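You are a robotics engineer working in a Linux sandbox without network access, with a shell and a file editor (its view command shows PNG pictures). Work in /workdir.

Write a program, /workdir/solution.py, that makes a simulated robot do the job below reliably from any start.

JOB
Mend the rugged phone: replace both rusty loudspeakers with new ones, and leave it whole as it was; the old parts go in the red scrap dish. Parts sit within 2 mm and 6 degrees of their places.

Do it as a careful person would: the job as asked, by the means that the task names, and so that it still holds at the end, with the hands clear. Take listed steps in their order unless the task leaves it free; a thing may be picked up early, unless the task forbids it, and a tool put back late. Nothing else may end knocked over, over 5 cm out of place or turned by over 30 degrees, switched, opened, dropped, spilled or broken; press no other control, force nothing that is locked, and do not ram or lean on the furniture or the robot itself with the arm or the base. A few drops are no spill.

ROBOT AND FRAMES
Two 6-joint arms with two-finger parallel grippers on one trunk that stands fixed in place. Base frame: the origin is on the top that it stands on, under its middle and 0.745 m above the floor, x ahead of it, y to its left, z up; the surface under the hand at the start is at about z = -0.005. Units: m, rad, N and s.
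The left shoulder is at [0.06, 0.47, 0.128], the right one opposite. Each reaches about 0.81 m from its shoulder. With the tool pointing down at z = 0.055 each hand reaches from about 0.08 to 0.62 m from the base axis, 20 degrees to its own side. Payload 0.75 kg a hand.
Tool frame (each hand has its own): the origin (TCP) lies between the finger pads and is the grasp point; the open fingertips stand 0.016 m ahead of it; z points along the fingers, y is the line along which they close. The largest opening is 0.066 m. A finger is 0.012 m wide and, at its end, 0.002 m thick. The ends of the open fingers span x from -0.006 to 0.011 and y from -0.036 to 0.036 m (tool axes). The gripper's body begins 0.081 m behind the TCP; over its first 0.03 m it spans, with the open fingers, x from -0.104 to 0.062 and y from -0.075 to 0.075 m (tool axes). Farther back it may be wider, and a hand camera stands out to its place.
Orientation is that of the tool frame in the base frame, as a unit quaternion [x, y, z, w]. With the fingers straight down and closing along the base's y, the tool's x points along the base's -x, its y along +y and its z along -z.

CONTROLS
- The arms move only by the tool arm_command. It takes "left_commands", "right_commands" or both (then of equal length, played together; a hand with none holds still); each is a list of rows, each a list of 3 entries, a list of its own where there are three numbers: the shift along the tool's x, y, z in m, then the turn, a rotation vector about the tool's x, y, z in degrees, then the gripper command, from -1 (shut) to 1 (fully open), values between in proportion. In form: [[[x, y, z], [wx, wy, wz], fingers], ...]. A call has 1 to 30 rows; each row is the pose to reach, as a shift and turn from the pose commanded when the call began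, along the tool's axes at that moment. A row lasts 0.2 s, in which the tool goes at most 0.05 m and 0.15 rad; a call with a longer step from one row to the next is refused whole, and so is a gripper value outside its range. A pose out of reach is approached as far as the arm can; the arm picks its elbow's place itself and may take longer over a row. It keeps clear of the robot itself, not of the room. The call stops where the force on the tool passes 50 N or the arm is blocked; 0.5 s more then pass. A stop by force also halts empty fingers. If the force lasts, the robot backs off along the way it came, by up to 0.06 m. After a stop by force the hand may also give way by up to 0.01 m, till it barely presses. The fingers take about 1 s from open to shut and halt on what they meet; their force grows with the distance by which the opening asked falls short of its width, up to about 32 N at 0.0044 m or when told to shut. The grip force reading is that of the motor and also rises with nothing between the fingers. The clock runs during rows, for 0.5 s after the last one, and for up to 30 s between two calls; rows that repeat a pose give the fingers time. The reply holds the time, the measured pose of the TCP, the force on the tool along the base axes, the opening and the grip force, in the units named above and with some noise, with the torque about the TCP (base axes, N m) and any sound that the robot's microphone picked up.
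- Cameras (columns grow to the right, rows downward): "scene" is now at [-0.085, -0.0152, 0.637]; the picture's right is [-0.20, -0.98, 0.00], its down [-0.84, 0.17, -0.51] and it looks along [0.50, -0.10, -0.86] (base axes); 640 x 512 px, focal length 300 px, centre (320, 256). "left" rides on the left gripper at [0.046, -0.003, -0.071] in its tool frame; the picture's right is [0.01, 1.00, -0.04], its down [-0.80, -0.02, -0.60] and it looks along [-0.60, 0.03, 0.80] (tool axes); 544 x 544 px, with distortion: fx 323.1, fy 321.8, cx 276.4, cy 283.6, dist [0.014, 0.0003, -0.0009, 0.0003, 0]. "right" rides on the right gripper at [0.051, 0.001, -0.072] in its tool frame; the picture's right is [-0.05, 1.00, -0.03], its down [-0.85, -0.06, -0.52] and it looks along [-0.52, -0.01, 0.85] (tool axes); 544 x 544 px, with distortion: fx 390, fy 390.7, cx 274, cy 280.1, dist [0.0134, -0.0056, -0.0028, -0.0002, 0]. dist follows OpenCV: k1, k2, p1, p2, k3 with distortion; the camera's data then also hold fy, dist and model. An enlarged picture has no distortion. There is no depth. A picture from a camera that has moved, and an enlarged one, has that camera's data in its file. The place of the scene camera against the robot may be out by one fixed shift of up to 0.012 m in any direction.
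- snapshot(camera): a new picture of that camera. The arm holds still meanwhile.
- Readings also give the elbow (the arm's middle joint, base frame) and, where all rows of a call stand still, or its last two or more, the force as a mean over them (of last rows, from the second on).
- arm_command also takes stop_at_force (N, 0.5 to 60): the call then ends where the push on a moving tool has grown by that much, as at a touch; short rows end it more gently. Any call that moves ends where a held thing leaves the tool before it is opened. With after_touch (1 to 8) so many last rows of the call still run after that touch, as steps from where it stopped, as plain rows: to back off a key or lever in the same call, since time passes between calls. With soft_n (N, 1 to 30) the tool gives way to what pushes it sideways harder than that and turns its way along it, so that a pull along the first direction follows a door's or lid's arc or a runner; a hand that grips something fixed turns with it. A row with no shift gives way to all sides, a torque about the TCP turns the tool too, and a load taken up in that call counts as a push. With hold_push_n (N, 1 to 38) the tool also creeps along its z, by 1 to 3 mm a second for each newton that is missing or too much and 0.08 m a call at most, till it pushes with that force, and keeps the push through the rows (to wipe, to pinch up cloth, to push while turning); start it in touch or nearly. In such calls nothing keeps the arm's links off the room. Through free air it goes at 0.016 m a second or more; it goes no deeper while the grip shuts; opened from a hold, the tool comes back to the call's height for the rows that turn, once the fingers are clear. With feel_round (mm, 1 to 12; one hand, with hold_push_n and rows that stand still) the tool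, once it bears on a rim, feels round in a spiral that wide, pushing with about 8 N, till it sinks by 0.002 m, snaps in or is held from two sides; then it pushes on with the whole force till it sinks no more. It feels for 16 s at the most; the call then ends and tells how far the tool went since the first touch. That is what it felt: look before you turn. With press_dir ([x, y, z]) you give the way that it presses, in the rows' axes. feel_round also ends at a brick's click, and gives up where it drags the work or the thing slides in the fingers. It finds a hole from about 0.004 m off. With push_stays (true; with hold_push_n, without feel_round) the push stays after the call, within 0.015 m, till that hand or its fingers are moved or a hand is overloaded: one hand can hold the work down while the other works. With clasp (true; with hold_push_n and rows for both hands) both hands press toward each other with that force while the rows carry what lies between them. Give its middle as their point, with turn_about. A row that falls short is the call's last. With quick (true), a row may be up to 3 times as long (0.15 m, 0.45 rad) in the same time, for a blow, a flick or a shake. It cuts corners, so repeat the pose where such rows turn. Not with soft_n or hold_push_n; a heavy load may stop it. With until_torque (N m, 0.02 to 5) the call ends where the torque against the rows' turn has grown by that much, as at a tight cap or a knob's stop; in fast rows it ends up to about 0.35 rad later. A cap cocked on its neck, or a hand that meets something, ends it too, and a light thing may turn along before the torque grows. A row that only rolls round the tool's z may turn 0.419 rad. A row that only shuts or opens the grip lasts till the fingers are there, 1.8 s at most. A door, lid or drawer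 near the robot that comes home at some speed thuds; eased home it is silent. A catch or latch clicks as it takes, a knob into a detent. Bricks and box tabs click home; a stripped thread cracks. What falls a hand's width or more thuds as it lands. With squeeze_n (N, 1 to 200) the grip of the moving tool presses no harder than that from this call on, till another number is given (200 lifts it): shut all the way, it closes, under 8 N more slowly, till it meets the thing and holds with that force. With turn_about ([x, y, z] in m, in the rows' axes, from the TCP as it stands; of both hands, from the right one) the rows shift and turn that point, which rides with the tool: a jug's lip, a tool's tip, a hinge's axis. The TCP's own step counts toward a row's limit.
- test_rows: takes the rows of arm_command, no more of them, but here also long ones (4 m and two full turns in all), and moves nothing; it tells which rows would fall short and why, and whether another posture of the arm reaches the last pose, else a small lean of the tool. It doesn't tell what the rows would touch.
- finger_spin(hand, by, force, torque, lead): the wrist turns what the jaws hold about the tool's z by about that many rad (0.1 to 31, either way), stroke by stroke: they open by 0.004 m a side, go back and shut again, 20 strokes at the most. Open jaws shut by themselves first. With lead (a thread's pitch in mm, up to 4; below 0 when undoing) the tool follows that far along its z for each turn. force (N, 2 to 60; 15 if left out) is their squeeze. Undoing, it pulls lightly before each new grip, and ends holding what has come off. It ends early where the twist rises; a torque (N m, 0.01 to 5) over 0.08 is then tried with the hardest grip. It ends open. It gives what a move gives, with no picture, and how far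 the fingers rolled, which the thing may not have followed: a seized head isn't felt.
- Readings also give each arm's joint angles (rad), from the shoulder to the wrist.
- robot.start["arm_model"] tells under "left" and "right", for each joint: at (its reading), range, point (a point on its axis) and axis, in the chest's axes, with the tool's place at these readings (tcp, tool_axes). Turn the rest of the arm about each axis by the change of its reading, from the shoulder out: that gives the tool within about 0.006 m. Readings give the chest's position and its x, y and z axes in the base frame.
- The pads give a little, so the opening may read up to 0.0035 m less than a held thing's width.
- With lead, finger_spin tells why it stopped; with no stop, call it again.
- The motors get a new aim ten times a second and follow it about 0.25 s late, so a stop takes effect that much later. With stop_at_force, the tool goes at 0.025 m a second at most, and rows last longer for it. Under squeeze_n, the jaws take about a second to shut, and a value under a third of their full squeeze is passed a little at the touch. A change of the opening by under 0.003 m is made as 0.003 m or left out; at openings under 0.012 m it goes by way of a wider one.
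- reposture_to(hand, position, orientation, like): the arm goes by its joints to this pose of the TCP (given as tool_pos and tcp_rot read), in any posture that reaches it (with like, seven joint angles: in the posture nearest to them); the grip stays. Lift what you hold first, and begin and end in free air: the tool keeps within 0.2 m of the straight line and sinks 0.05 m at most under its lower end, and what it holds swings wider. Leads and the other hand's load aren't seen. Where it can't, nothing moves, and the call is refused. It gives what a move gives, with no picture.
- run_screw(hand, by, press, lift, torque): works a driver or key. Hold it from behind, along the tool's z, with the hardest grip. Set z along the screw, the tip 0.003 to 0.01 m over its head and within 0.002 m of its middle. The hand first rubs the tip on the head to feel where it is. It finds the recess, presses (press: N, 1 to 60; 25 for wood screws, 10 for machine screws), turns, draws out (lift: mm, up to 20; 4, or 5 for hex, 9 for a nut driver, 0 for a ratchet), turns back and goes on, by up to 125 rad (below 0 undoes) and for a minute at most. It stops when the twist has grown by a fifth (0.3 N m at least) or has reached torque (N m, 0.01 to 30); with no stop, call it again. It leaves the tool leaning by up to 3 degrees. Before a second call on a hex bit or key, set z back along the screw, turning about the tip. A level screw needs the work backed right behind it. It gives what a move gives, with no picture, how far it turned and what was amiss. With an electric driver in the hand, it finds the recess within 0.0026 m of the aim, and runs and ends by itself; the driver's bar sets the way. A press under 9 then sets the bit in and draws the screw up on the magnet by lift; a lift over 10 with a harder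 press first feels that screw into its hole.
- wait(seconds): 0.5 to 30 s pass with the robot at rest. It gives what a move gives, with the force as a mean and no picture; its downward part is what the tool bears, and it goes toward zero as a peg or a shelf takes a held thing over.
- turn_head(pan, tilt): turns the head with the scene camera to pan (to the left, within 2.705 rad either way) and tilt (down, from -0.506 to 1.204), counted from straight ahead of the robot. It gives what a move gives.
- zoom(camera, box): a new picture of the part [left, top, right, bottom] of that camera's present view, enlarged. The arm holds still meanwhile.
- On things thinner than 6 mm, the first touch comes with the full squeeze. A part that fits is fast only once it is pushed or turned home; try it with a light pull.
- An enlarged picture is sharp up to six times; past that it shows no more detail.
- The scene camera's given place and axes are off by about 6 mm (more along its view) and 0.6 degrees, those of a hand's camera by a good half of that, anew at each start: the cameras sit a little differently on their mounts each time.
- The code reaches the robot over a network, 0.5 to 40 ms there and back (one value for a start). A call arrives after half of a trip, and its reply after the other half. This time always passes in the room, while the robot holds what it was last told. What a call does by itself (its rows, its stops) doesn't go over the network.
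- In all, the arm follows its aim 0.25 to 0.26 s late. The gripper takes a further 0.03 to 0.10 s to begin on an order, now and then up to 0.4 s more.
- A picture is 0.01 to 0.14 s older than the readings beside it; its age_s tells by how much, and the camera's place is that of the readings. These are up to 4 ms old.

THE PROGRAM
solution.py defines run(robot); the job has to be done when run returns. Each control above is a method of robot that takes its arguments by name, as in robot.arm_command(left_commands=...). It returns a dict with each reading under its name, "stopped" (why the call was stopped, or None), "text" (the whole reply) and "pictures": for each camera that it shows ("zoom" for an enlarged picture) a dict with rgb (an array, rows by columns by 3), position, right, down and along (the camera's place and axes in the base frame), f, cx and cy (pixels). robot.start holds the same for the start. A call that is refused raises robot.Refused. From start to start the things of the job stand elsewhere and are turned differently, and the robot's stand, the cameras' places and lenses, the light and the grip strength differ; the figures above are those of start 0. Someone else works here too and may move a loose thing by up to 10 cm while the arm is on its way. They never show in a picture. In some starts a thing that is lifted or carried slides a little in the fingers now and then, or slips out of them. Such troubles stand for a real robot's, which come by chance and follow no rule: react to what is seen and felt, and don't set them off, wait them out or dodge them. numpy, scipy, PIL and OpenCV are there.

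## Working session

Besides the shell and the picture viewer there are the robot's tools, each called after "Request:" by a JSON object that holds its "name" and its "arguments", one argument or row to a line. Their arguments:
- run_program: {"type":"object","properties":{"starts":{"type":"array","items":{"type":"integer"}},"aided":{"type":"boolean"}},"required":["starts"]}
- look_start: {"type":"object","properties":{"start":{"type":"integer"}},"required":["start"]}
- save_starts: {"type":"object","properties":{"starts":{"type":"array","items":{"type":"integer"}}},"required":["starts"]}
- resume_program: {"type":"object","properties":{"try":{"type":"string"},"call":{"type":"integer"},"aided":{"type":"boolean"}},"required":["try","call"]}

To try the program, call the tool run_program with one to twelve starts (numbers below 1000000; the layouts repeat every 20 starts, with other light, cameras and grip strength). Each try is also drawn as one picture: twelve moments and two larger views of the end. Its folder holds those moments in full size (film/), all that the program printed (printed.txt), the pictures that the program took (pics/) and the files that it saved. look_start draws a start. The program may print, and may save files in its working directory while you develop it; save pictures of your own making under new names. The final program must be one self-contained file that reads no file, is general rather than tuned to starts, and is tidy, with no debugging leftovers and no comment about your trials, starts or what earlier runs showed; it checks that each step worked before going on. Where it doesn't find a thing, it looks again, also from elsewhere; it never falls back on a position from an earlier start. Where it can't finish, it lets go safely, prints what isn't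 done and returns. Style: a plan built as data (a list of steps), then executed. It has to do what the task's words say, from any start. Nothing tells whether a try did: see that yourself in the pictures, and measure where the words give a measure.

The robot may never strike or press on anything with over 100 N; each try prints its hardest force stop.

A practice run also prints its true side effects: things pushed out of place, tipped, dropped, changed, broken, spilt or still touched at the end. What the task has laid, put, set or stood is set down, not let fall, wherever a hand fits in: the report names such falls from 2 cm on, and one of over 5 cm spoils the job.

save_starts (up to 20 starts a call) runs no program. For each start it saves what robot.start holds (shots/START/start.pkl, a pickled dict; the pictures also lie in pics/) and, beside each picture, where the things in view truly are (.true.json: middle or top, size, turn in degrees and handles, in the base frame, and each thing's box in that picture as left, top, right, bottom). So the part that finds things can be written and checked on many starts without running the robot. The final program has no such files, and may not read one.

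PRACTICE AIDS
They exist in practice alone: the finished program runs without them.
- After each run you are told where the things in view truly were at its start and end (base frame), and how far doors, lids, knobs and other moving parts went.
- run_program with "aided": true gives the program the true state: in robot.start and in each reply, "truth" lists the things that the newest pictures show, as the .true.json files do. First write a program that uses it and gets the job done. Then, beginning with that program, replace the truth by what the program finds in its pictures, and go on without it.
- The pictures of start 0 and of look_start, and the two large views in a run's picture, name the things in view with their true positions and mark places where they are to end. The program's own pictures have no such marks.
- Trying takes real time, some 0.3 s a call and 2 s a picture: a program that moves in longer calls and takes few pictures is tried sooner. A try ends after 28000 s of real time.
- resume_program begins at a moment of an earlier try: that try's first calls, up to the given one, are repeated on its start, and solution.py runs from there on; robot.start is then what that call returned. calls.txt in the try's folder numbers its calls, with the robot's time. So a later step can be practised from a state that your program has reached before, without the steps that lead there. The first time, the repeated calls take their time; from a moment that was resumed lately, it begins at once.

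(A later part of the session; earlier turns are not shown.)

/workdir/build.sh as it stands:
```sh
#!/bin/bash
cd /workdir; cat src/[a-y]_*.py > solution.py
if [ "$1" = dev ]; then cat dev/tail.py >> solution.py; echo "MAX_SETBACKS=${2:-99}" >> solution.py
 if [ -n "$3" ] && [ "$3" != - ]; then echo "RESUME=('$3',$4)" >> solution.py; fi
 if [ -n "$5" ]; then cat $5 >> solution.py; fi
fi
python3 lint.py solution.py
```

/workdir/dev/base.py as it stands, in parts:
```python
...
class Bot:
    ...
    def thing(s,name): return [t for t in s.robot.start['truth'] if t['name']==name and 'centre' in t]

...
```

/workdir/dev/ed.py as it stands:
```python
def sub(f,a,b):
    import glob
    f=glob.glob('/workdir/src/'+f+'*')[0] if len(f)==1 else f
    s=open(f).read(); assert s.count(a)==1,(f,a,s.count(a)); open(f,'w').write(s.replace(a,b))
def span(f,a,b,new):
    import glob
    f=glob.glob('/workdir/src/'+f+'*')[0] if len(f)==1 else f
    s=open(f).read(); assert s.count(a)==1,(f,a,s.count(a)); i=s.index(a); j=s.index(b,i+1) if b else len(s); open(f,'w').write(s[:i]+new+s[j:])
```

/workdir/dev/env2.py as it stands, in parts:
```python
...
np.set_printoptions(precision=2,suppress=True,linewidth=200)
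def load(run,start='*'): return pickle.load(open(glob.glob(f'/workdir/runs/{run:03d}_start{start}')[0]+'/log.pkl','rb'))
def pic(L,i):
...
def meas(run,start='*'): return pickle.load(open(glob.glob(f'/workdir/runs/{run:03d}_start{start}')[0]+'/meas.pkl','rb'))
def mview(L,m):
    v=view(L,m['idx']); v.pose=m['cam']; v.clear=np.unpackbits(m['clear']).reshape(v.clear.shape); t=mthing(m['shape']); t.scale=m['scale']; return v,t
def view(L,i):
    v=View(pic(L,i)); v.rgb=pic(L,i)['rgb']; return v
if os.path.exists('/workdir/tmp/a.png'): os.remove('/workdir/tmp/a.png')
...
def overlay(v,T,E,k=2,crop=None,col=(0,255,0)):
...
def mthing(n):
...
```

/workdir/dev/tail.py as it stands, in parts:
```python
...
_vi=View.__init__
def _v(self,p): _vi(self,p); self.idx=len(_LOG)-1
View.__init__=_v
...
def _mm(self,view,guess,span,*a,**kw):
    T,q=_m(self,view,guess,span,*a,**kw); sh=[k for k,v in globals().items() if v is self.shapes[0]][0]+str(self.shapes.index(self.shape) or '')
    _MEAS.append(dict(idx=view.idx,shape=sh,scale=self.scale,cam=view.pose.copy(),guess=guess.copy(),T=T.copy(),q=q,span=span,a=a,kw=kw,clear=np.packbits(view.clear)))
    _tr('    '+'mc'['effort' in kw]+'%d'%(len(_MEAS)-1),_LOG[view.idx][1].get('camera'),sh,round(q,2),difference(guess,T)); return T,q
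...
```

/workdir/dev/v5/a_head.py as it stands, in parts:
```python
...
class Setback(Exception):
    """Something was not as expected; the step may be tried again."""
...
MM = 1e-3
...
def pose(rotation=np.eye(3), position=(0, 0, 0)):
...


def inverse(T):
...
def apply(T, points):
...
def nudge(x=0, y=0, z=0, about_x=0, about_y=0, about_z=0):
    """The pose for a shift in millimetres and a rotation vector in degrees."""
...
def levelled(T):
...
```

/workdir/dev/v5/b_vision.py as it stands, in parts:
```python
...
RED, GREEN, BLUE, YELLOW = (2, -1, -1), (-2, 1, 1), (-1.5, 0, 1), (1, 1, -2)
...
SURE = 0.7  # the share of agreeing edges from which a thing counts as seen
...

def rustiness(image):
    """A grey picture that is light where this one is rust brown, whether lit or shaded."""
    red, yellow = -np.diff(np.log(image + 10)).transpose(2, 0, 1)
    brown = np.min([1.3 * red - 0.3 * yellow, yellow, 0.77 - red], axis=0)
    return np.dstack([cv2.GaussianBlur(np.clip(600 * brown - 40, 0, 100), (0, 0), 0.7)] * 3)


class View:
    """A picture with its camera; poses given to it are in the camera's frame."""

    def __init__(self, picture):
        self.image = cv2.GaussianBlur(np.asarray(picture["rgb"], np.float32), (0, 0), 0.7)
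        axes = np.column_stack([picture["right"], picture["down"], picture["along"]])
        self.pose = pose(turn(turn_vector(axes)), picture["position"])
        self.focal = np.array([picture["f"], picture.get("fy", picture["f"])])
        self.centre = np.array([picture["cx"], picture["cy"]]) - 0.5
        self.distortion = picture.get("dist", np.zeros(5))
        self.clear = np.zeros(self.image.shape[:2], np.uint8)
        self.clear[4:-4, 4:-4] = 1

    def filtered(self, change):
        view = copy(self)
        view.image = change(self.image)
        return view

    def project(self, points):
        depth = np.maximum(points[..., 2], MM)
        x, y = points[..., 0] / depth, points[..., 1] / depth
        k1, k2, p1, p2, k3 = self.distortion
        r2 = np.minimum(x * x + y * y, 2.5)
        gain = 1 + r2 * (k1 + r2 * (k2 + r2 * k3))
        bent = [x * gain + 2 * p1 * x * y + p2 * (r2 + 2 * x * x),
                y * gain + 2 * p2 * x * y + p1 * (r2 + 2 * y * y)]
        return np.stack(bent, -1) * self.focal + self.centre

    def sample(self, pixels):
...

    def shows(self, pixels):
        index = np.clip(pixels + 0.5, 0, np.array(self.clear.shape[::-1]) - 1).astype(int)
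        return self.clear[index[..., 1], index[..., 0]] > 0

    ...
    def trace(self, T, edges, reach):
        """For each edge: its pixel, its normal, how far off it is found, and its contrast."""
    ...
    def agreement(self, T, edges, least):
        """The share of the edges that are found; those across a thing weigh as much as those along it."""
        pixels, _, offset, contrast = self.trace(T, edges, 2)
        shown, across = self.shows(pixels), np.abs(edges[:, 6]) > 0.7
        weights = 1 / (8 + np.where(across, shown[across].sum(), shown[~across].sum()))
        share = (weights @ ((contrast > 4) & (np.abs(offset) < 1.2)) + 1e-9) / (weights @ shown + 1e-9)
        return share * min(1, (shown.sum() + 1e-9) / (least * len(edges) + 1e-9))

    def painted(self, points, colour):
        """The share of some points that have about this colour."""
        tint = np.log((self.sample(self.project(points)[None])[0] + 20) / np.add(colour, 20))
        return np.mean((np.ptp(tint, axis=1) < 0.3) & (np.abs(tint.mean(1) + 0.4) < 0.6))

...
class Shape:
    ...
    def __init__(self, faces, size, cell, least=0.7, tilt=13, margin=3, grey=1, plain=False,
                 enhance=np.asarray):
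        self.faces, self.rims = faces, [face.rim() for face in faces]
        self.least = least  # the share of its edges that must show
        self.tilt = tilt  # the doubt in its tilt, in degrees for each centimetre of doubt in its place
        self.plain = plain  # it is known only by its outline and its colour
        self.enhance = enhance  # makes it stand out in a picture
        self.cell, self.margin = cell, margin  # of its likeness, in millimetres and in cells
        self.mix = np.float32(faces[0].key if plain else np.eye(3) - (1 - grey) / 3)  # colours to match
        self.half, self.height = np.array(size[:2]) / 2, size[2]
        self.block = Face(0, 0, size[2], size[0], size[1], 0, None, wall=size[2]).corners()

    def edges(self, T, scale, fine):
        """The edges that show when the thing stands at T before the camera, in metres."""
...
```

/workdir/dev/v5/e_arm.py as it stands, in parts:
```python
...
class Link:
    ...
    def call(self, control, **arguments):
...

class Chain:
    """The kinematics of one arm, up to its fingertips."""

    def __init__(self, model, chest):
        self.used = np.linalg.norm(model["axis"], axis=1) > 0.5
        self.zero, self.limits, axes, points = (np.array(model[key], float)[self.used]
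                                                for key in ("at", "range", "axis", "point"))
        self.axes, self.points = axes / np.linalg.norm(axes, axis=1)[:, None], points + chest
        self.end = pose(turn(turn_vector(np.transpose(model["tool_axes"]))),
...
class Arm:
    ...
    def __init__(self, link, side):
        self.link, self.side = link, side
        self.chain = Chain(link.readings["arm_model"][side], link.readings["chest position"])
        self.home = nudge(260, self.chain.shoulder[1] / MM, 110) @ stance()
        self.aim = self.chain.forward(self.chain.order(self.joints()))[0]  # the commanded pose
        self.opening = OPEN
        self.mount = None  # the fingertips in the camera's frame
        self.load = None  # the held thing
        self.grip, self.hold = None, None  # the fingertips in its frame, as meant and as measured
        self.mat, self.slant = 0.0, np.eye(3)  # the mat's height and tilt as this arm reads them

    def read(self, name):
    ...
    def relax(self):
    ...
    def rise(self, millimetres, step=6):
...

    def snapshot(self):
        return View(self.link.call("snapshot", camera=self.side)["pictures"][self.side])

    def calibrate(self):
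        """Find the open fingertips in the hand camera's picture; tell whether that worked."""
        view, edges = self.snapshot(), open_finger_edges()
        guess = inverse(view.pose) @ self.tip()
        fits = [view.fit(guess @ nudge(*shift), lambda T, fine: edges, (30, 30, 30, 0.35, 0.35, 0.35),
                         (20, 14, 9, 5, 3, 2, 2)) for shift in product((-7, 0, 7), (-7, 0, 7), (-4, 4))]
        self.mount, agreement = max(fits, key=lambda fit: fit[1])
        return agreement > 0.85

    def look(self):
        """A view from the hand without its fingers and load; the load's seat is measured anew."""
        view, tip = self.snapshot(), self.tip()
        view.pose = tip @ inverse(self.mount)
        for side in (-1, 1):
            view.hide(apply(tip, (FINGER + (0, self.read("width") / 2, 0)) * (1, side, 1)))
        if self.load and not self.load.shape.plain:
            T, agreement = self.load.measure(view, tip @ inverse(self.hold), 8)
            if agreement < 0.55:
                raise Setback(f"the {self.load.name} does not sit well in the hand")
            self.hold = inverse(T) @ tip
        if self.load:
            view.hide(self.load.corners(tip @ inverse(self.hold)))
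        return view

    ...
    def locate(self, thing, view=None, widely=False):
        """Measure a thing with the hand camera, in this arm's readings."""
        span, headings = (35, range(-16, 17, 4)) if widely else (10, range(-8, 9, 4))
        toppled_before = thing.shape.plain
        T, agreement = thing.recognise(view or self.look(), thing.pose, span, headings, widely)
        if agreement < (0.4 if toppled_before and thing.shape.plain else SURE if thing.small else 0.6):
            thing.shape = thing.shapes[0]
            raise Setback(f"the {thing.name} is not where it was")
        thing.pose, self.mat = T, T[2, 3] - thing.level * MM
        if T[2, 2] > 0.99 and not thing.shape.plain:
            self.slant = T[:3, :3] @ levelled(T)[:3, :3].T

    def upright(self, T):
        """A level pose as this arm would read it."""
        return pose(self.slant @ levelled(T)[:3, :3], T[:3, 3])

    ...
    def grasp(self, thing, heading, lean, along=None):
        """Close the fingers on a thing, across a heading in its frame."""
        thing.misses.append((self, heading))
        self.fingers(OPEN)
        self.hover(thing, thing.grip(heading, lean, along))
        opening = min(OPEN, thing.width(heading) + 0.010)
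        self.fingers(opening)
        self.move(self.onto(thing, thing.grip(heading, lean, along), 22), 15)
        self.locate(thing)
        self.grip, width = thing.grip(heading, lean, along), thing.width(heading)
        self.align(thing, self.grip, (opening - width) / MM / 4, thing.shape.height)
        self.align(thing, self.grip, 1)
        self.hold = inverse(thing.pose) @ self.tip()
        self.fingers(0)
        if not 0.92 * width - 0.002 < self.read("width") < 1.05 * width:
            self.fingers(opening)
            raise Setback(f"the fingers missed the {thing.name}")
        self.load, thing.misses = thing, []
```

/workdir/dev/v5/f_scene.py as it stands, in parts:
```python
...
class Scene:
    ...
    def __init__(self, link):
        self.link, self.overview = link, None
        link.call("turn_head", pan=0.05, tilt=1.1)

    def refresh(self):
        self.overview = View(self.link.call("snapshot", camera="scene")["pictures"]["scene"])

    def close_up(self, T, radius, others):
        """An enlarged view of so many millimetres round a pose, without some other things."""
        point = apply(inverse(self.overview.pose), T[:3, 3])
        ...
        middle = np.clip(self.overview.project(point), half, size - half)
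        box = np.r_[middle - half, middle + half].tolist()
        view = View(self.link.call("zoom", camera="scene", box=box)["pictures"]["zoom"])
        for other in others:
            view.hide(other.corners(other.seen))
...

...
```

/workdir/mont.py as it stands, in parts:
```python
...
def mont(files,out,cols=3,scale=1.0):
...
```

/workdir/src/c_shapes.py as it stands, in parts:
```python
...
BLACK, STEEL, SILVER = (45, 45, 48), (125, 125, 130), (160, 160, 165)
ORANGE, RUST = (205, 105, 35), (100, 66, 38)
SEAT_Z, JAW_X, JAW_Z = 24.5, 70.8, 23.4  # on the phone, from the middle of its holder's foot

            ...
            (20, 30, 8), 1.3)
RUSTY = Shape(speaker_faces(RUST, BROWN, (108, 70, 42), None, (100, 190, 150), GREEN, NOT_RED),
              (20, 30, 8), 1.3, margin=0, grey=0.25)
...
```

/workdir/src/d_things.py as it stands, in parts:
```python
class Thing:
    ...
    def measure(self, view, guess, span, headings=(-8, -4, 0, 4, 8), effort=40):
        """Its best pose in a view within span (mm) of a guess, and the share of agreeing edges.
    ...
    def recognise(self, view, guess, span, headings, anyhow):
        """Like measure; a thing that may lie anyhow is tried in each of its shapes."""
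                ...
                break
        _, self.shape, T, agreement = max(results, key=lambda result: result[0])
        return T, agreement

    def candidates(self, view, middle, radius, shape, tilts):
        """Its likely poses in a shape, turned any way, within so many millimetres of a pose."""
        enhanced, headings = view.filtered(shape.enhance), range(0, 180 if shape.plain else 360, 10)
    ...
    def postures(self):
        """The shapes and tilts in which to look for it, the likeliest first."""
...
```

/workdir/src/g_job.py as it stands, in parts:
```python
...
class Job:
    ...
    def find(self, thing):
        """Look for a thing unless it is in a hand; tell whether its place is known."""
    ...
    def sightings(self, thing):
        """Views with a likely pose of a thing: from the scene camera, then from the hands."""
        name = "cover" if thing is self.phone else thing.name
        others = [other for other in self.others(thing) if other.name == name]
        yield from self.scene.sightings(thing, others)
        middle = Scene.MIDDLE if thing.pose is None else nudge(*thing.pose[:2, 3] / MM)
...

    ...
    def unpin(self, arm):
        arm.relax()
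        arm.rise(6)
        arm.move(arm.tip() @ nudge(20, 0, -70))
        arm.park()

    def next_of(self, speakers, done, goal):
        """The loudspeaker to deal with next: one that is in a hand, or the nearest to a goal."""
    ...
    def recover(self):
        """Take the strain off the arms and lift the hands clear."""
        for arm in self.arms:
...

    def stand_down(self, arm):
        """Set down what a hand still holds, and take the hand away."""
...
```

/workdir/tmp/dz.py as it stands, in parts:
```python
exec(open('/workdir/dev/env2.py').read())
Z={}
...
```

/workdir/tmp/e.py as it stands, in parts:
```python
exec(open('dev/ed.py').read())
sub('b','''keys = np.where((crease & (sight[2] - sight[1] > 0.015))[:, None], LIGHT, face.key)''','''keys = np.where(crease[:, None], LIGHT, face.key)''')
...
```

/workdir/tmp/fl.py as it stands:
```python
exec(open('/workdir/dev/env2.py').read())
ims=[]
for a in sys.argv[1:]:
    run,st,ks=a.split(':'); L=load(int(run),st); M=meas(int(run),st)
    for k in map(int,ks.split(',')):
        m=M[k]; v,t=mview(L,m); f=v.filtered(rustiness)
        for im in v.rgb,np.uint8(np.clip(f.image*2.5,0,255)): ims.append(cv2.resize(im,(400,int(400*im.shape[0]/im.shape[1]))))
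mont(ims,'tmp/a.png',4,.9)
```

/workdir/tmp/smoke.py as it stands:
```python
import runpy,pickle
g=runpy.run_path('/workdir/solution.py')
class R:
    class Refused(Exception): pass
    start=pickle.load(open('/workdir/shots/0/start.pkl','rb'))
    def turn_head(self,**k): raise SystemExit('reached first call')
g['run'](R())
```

```bash
cd /workdir && python3 - <<'E'
exec(open('dev/ed.py').read())
span('b','def rustiness(image):','class View:','''def chroma(colours):
    """Colours without their brightness, as complex numbers of redness and yellowness."""
    return -np.diff(np.log(np.add(colours, 10))) @ (1, 1j)


def rustiness(view):
    """A grey picture that is light where a view shows rust, lit or shaded, or verdigris."""
    tint, rust = chroma(view.image), view.camera.rust
    ratio = tint / chroma(rust)
    brown = np.minimum(ratio.real - 2.2 * np.abs(ratio.imag), 1.8 - ratio.real)
    green = np.minimum(1 - 2.5 * np.abs(tint - chroma(VERDIGRIS)), view.image[..., 1] / rust[1] - 1.3)
    light = np.clip(330 * np.maximum(brown, green) - 50, 0, 100).astype(np.float32)
    return np.dstack([cv2.GaussianBlur(cv2.morphologyEx(light, cv2.MORPH_CLOSE, None, iterations=3),
                                       (0, 0), 0.7)] * 3)


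''')
sub('b','''    def __init__(self, picture):
''','''    def __init__(self, camera, picture):
        self.camera = camera
''')
sub('b','''        view.image = change(self.image)
''','''        view.image = change(self) if change else self.image
''')
sub('b','enhance=np.asarray','enhance=None')
sub('c','''ORANGE, RUST = (205, 105, 35), (100, 66, 38)
''','''ORANGE, RUST, VERDIGRIS = (205, 105, 35), (100, 66, 38), (100, 190, 150)
''')
sub('c','None, (100, 190, 150), GREEN','None, VERDIGRIS, GREEN')
sub('c','''SEAT_Z, JAW_X''','''BARE = np.array(list(product(range(-6, 7, 3), (-13.4, 13.4), [8])))  # on a loudspeaker, beside its grille
SEAT_Z, JAW_X''')
sub('d','''        _, self.shape, T, agreement = max(results, key=lambda result: result[0])
''','''        _, self.shape, T, agreement = max(results, key=lambda result: result[0])
        if self.shape is RUSTY and agreement > 0.95:
            bare = apply(inverse(view.pose) @ T, BARE * self.scale * MM)
            view.camera.rust = np.median(view.colours(bare), axis=0)
''')
sub('b','''    def shows(self, pixels):''','''    def colours(self, points):
        return self.sample(self.project(points)[None])[0]

    def shows(self, pixels):''')
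sub('b','''np.log((self.sample(self.project(points)[None])[0] + 20)''','''np.log((self.colours(points) + 20)''')
sub('e','''class Chain:''','''class Camera:
    """Takes views, and remembers how rust looks under its own colour cast."""

    def __init__(self, link, name):
        self.link, self.name, self.rust = link, name, RUST

    def snapshot(self):
        return View(self, self.link.call("snapshot", camera=self.name)["pictures"][self.name])

    def zoom(self, box):
        return View(self, self.link.call("zoom", camera=self.name, box=box)["pictures"]["zoom"])


class Chain:''')
sub('e','''    def snapshot(self):
        return View(self.link.call("snapshot", camera=self.side)["pictures"][self.side])

''','')
sub('e','self.link, self.side = link, side','self.link, self.side, self.camera = link, side, Camera(link, side)')
sub('e','view, edges = self.snapshot()','view, edges = self.camera.snapshot()')
sub('e','view, tip = self.snapshot()','view, tip = self.camera.snapshot()')
span('e','''        if agreement < (0.4 if toppled_before''','''    def upright''','''        plain = thing.shape.plain
        enough = 0.4 if plain and toppled_before else SURE if thing.small else 0.6
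        if agreement < enough or (plain and T[2, 3] < self.mat - 0.02):
            thing.shape = thing.shapes[0]
            raise Setback(f"the {thing.name} is not where it was")
        thing.pose = T
        if T[2, 2] > 0.99 and not plain:
            self.mat, self.slant = T[2, 3] - thing.level * MM, T[:3, :3] @ levelled(T)[:3, :3].T

''')
sub('f','self.link, self.overview = link, None','self.camera, self.overview = Camera(link, "scene"), None')
sub('f','View(self.link.call("snapshot", camera="scene")["pictures"]["scene"])','self.camera.snapshot()')
sub('f','''        box = np.r_[middle - half, middle + half].tolist()
        view = View(self.link.call("zoom", camera="scene", box=box)["pictures"]["zoom"])
''','''        view = self.camera.zoom(np.r_[middle - half, middle + half].tolist())
''')
sub('g','''        name = "cover" if thing is self.phone else thing.name
        others = [other for other in self.others(thing) if other.name == name]
''','''        others = [other for other in self.others(thing) if other is self.cover or other.name == thing.name]
''')
sub('dev/tail.py','def _v(self,p): _vi(self,p)','def _v(self,c,p): _vi(self,c,p)')
sub('dev/tail.py','dict(idx=view.idx,','dict(idx=view.idx,rust=view.camera.rust,')
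sub('dev/env2.py','''    v=View(pic(L,i));''','''    v=View(Camera(None,L[i][1].get('camera')),pic(L,i)); v.camera.rust=COLS.get((L[0][1].get('dir'),v.camera.name),RUST);''')
sub('dev/env2.py',"""def load(run,start='*'): return pickle.load(open(glob.glob(f'/workdir/runs/{run:03d}_start{start}')[0]+'/log.pkl','rb'))""","""COLS={x[:2]:x[2] for x in pickle.load(open('/workdir/tmp/cols.pkl','rb'))['rust']}
def load(run,start='*'):
    d=glob.glob(f'/workdir/runs/{run:03d}_start{start}')[0]; L=pickle.load(open(d+'/log.pkl','rb')); L[0][1]['dir']=d[9:]; return L""")
sub('dev/env2.py',"v.pose=m['cam'];","v.pose=m['cam']; v.camera.rust=m.get('rust',v.camera.rust);")
E
./build.sh dev 25; grep -n 'RUSTY1' runs/045_start115/trace.txt | grep ' m[0-9]' | head -5 | cut -c1-80;  python3 tmp/fl.py 48:131:34,153,135 48:123:76,136,378 47:118:260
```

```text
131:146     m99 scene RUSTY1 0.2 [  0.8   7.3  14.5 -17.9  11.5   0.2]
138:147     m106 scene RUSTY1 0.19 [-0.1  3.3  6.5  6.3 14.2  1.3]
211:153     m177 right RUSTY1 0.83 [-8.9  9.3 13.2 -5.7 17.1 -6.3]
219:153     m185 right RUSTY1 0.83 [-2.4 -0.7  4.3 -8.1 15.7  3.4]
224:158     m189 right RUSTY1 0.71 [-3.2  9.7  4.  -2.8 22.6  7.5]
```

View /workdir/tmp/a.png

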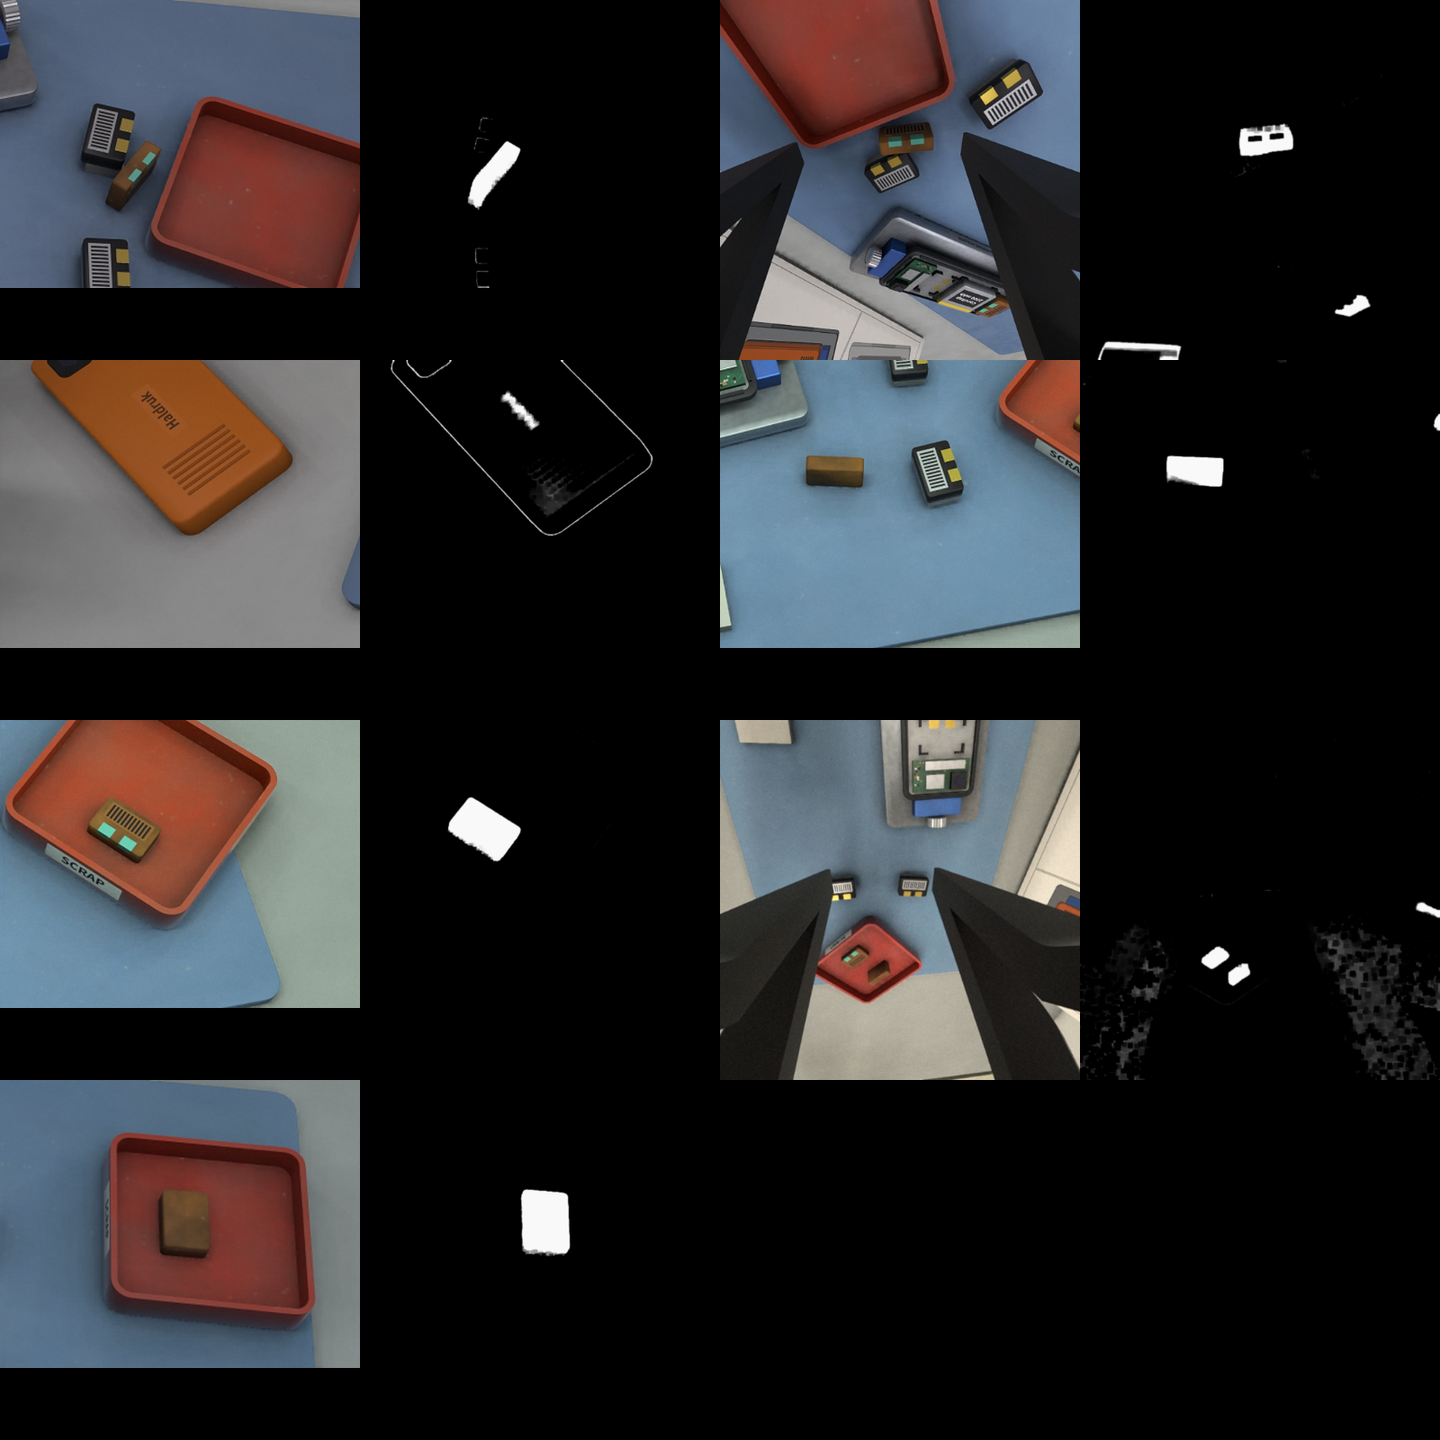

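```bash
cd /workdir && python3 - <<'E'
exec(open('dev/ed.py').read())
span('b','def rustiness(view):','class View:','''def rustiness(view):
    """A picture of the rust brown patches of a view, lit or shaded, light on dark."""
    ratio = chroma(view.image) / chroma(view.camera.rust)
    brown = (ratio.real - 2.2 * np.abs(ratio.imag) > 0.25) & (ratio.real < 1.5)
    brown = cv2.morphologyEx(brown * view.clear, cv2.MORPH_OPEN, None)
    image = np.zeros_like(view.image)
    for outline in cv2.findContours(brown, cv2.RETR_EXTERNAL, cv2.CHAIN_APPROX_SIMPLE)[0]:
        cv2.fillConvexPoly(image, cv2.convexHull(outline), (100, 100, 100))
    return cv2.GaussianBlur(image, (0, 0), 1)


''')
sub('c','''ORANGE, RUST, VERDIGRIS = (205, 105, 35), (100, 66, 38), (100, 190, 150)
''','''ORANGE, RUST, VERDIGRIS = (205, 105, 35), (95, 63, 38), (100, 190, 150)
''')
sub('c','(95, 63, 38)','(100, 66, 38)')
E
cat > tmp/top.py <<'E'
# search logged views for toppled speakers the way find() does
exec(open('/workdir/dev/env2.py').read())
ims=[]; n=sys.argv[1]
for a in sys.argv[2:]:
    run,st,ks=a.split(':'); L=load(int(run),st); M=meas(int(run),st)
    for k in map(int,ks.split(',')):
        m=M[k]; v,_=mview(L,m); t=mthing(n); t.scale=m['scale']; best=[]
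        ray=v.pose[:3,:3]@np.r_[(np.array(v.clear.shape[::-1])/2-v.centre)/v.focal,1]; mid=pose(position=v.pose[:3,3]-ray*v.pose[2,3]/ray[2]) if v.pose[2,3]>.5 else nudge(*m['guess'][:3,3]/MM)
        for g in (g for p in t.postures()[2:] for g in t.candidates(v,mid,90,*p)):
            T,q=t.recognise(v,g,35,range(-30,31,6),True); best.append((round(float(q),2),t.shapes.index(t.shape),round(T[2,3]*1e3),round(float(T[2,2]),2),T))
        print(st,k,[b[:4] for b in best],flush=True)
        if best:
            b=max(best,key=lambda b:b[0]); t.shape=t.shapes[b[1]]; T=inverse(v.pose)@b[-1]; f=v.filtered(t.shape.enhance)
            im=overlay(f,T,t.shape.edges(T,t.scale,True),2,340); cv2.putText(im,f'{st}:{k} {b[:2]}',(5,25),0,.6,(255,255,0),2); ims.append(im)
mont(ims,'tmp/a.png',5,.85)
E
python3 tmp/top.py RUSTY 48:131:34,150,153,157 48:123:76,84,378 47:118:260 45:115:99,177,189
```

```text
131 34 [(0.64, 2, -20, 1.0), (0.62, 2, -21, 1.0), (0.62, 2, -19, 1.0)]
131 150 [(0.71, 0, 11, 0.98), (0.7, 0, 4, 0.99), (0.71, 0, 5, 0.99)]
131 153 [(0.76, 2, 2, 1.0), (0.76, 2, 2, 1.0), (0.8, 2, 2, 1.0)]
131 157 [(0.54, 2, -26, 1.0), (0.48, 2, -43, 1.0), (0.48, 2, -43, 1.0)]
123 76 [(0.57, 2, -9, 1.0), (0.57, 2, -1, 1.0), (0.64, 2, -4, 1.0)]
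123 84 []
123 378 [(0.91, 2, -12, 1.0), (0.91, 2, -12, 1.0), (0.91, 2, -13, 1.0)]
118 260 [(0.82, 1, -19, 1.0), (0.82, 1, -23, 1.0), (0.82, 1, -22, 1.0)]
115 99 [(0.77, 1, 61, 0.99), (0.75, 1, 55, 1.0)]
115 177 [(0.91, 1, 17, 0.98), (0.91, 1, 21, 0.97)]
115 189 [(0.9, 1, 27, 1.0), (0.88, 2, 15, 1.0), (0.88, 2, 15, 1.0)]
```

View /workdir/tmp/a.png

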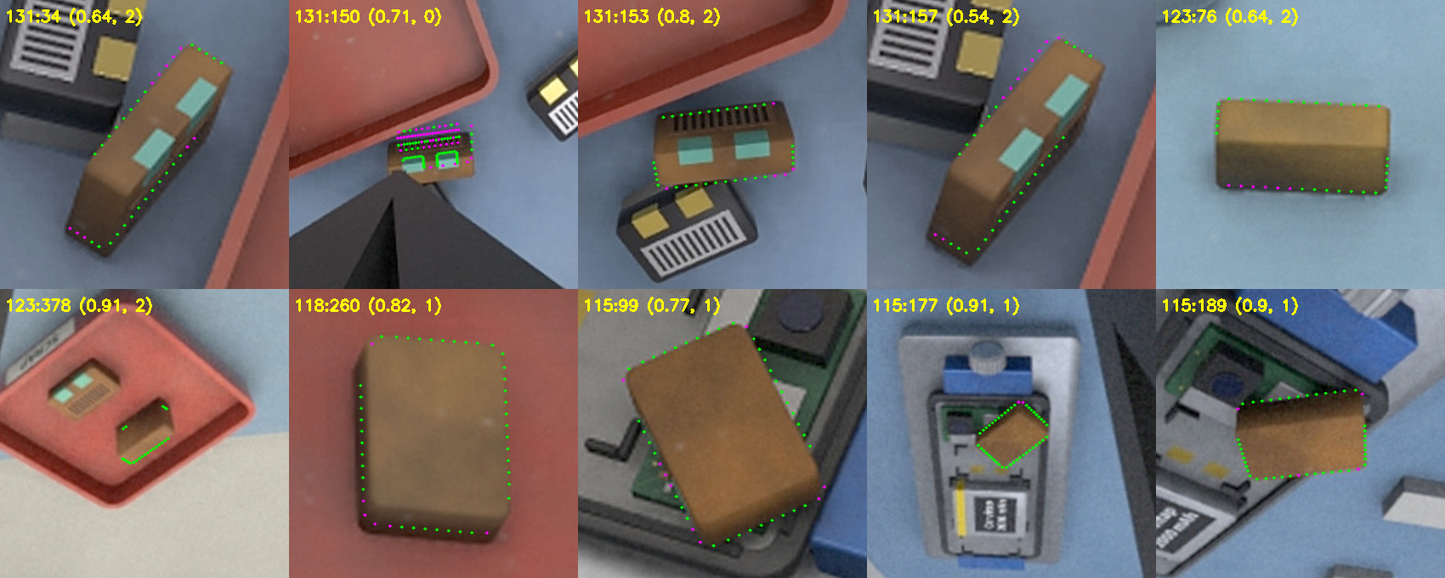

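```bash
cd /workdir && python3 - <<'E'
exec(open('dev/ed.py').read())
span('b','    def filtered(self, change):','    def project(','''    def filtered(self, patches):
        """This view; or, given a function that finds patches in it, a view of their rough outlines."""
        view = copy(self)
        if patches:
            view.image, view.play = patches(self), 3.2
        return view

''')
sub('b','''        self.clear[4:-4, 4:-4] = 1
''','''        self.clear[4:-4, 4:-4] = 1
        self.play = 1.2  # the pixels by which an edge may be off
''')
sub('b','''        pixels, _, offset, contrast = self.trace(T, edges, 2)
''','''        pixels, _, offset, contrast = self.trace(T, edges, np.ceil(self.play))
''')
sub('b','''        share = (weights @ ((contrast > 4) & (np.abs(offset) < 1.2)) + 1e-9) / (weights @ shown + 1e-9)
''','''        agreeing = (contrast > 4) & (np.abs(offset) < self.play)
        share = (weights @ agreeing + 1e-9) / (weights @ shown + 1e-9)
''')
sub('b','''ratio.imag) > 0.25)''','''ratio.imag) > 0.2)''')
sub('e','''            if agreement < 0.55:
                raise Setback''','''            self.askew = agreement < 0.55
            if self.askew:
                raise Setback''')
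sub('e','''        self.load = None  # the held thing
''','''        self.load, self.askew = None, False  # the held thing, and whether it has shifted too far to measure
''')
sub('e','''        self.load, thing.misses = thing, []''','''        self.load, self.askew, thing.misses = thing, False, []''')
sub('g','''        """Take the strain off the arms and lift the hands clear."""''','''        """Take the strain off the arms, lift the hands clear, and lay down what they hold badly."""''')
sub('g','''                arm.relax()
                arm.rise(10)
''','''                arm.relax()
                arm.rise(10)
        for arm in self.arms:
            if arm.load and arm.askew:
                self.stand_down(arm)
''')
E
./build.sh dev 25; python3 tmp/top.py RUSTY 48:131:34,150,153,157 48:123:76,378 47:118:260 45:115:99,177,189
```

```text
131 34 [(0.86, 2, -17, 1.0), (1.0, 2, -31, 1.0), (0.86, 2, -17, 1.0)]
131 150 [(0.71, 0, 11, 0.98), (0.7, 0, 4, 0.99), (0.71, 0, 11, 0.98)]
131 153 [(1.0, 2, 2, 1.0), (1.0, 2, 2, 1.0), (1.0, 2, 2, 1.0)]
131 157 [(0.71, 2, -35, 1.0), (0.71, 2, -39, 1.0), (0.71, 2, -12, 1.0)]
123 76 [(0.82, 2, -19, 1.0), (0.82, 2, -13, 1.0), (0.82, 2, -22, 1.0)]
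123 378 [(1.0, 1, 10, 0.9), (1.0, 1, 6, 0.88), (0.87, 2, -7, 1.0), (0.95, 2, -13, 1.0), (0.95, 2, -12, 1.0)]
118 260 [(0.93, 1, -17, 1.0), (0.93, 1, -17, 1.0), (0.93, 1, -17, 1.0)]
115 99 [(1.0, 1, 31, 0.98), (1.0, 1, 30, 0.98)]
115 177 [(1.0, 1, 19, 0.98), (1.0, 1, 26, 0.99), (1.0, 1, 20, 0.98)]
115 189 [(1.0, 1, 28, 1.0), (1.0, 1, 28, 1.0), (1.0, 2, 16, 1.0), (1.0, 2, 16, 1.0)]
```

View /workdir/tmp/a.png

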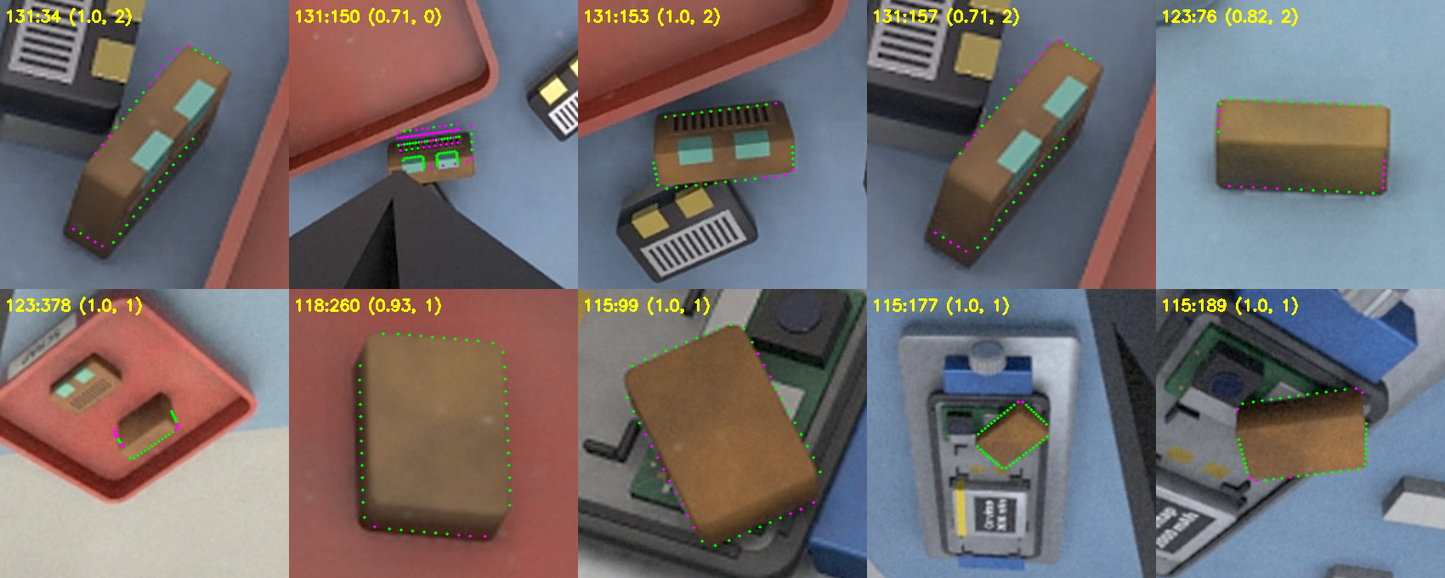

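```bash
cd /workdir && cat > tmp/fp2.py <<'E'
exec(open('/workdir/dev/env2.py').read())
ims=[]; n=sys.argv[1]
for a in sys.argv[2:]:
    run,st,lo,hi=map(int,a.split(':')); L=load(run,st); M=meas(run,st); done=set()
    for m in M:
        if not lo<=m['idx']<=hi or m['idx'] in done or 'effort' not in m['kw']: continue
        done.add(m['idx']); v,_=mview(L,m); t=mthing(n); t.scale=m['scale']; best=[]
        ray=v.pose[:3,:3]@np.r_[(np.array(v.clear.shape[::-1])/2-v.centre)/v.focal,1]; mid=pose(position=v.pose[:3,3]-ray*v.pose[2,3]/ray[2])
        for g in (g for p in t.postures()[2:] for g in t.candidates(v,mid,130,*p)):
            T,q=t.measure(v,g,35,range(-30,31,6)); best.append((round(float(q),2),t.shapes.index(t.shape),(T[:3,3]*1e3).round().astype(int).tolist(),T))
        print(st,m['idx'],v.camera.name,[b[:3] for b in best if b[0]>.55][:4],flush=True)
        for b in best:
          if b[0]>.7:
            t.shape=t.shapes[b[1]]; T=inverse(v.pose)@b[-1]; f=v.filtered(t.shape.enhance)
            im=overlay(f,T,t.shape.edges(T,t.scale,True),1,200); cv2.putText(im,f'{st}:{m["idx"]} {b[:2]}',(5,15),0,.5,(255,255,0),1); ims.append(im)
mont(ims[:48],'tmp/a.png',8,.9)
E
python3 tmp/fp2.py RUSTY 48:131:134:150 48:131:244:249 48:123:341:367 47:100:434:444
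```

```text
131 134 scene [(1.0, 2, [358, -153, -29]), (0.86, 2, [365, -155, -38]), (1.0, 2, [360, -153, -31])]
131 135 scene [(1.0, 2, [369, -157, -44]), (1.0, 2, [369, -157, -44]), (1.0, 2, [370, -157, -44])]
131 136 scene []
131 137 scene []
131 138 scene []
131 139 scene []
131 140 scene []
131 141 scene []
131 142 scene []
131 146 left [(1.0, 2, [357, -178, -30]), (1.0, 2, [357, -178, -29]), (1.0, 2, [357, -178, -29])]
131 149 right [(0.83, 2, [356, -126, -51]), (0.83, 2, [356, -125, -53]), (0.83, 2, [356, -125, -53])]
131 245 left []
131 248 right []
123 347 scene [(0.88, 2, [305, -146, -15]), (0.88, 2, [307, -147, -18]), (0.88, 2, [307, -147, -18])]
123 348 scene [(1.0, 2, [314, -149, -28])]
123 349 scene [(1.0, 2, [285, -138, 19]), (1.0, 2, [298, -143, -2]), (1.0, 2, [298, -143, -2])]
123 350 scene []
123 351 scene []
123 352 scene []
123 353 scene []
123 355 scene []
123 356 scene []
123 366 left [(1.0, 1, [289, -163, 8]), (0.91, 2, [294, -174, -8]), (0.91, 2, [294, -174, -8]), (0.91, 2, [294, -174, -9])]
100 434 scene []
100 435 scene [(1.0, 1, [135, -165, 22]), (1.0, 1, [143, -217, -22]), (1.0, 1, [154, -178, -24])]
100 436 scene []
100 437 scene []
100 438 scene []
100 439 scene [(1.0, 1, [127, -203, 22]), (1.0, 1, [126, -203, 22]), (1.0, 1, [139, -213, -10])]
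100 440 scene []
100 441 scene []
100 442 scene [(0.77, 1, [424, 182, 10]), (0.86, 1, [387, 167, 54])]
```

View /workdir/tmp/a.png

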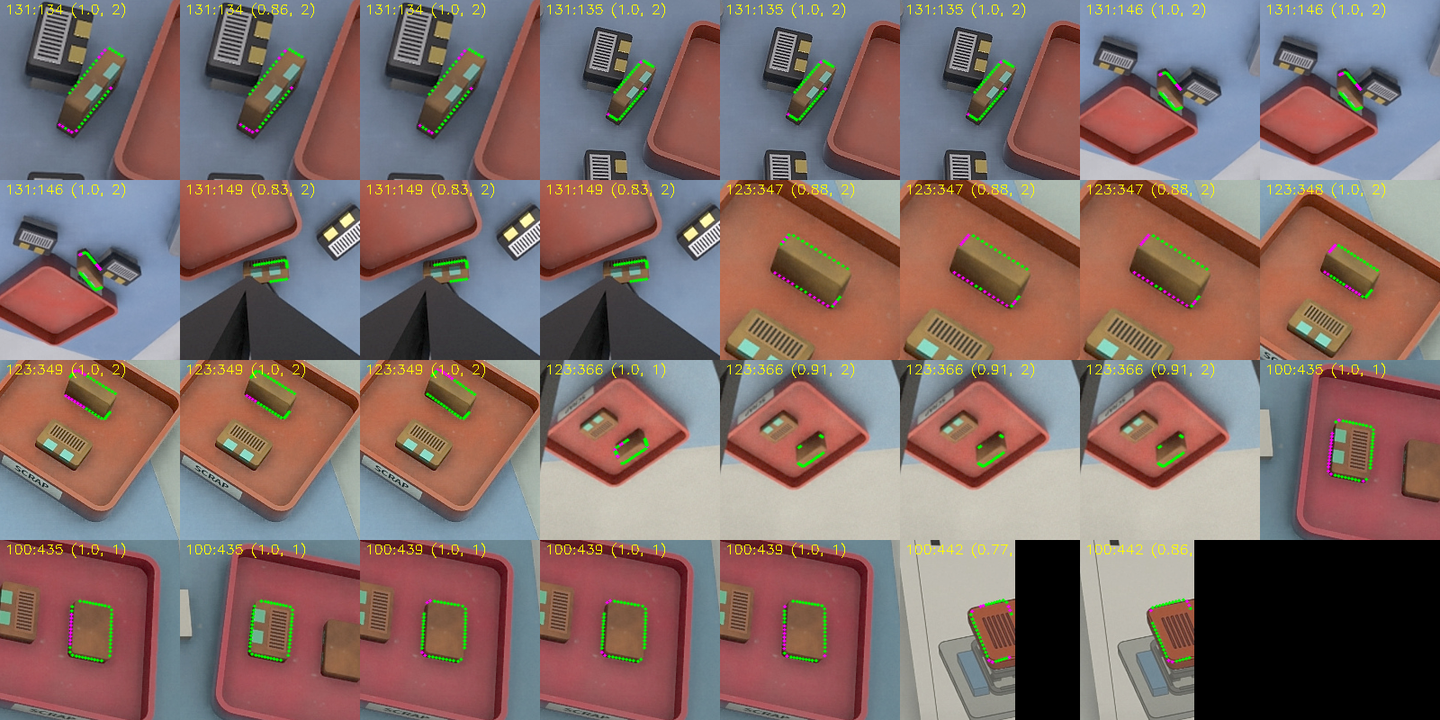

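```bash
cd /workdir && cat build.sh && ls src && wc -l src/* && ./build.sh dev 25 && cd /tmp/sm && python3 /workdir/tmp/smoke.py 2>&1 | tail -20
```

```text
#!/bin/bash
cd /workdir; cat src/[a-y]_*.py > solution.py
if [ "$1" = dev ]; then cat dev/tail.py >> solution.py; echo "MAX_SETBACKS=${2:-99}" >> solution.py
 if [ -n "$3" ] && [ "$3" != - ]; then echo "RESUME=('$3',$4)" >> solution.py; fi
 if [ -n "$5" ]; then cat $5 >> solution.py; fi
fi
python3 lint.py solution.py
a_head.py
b_vision.py
c_shapes.py
d_things.py
e_arm.py
f_scene.py
g_job.py
   78 src/a_head.py
  263 src/b_vision.py
   51 src/c_shapes.py
  119 src/d_things.py
  418 src/e_arm.py
   62 src/f_scene.py
  518 src/g_job.py
 1509 total
reached first call
```

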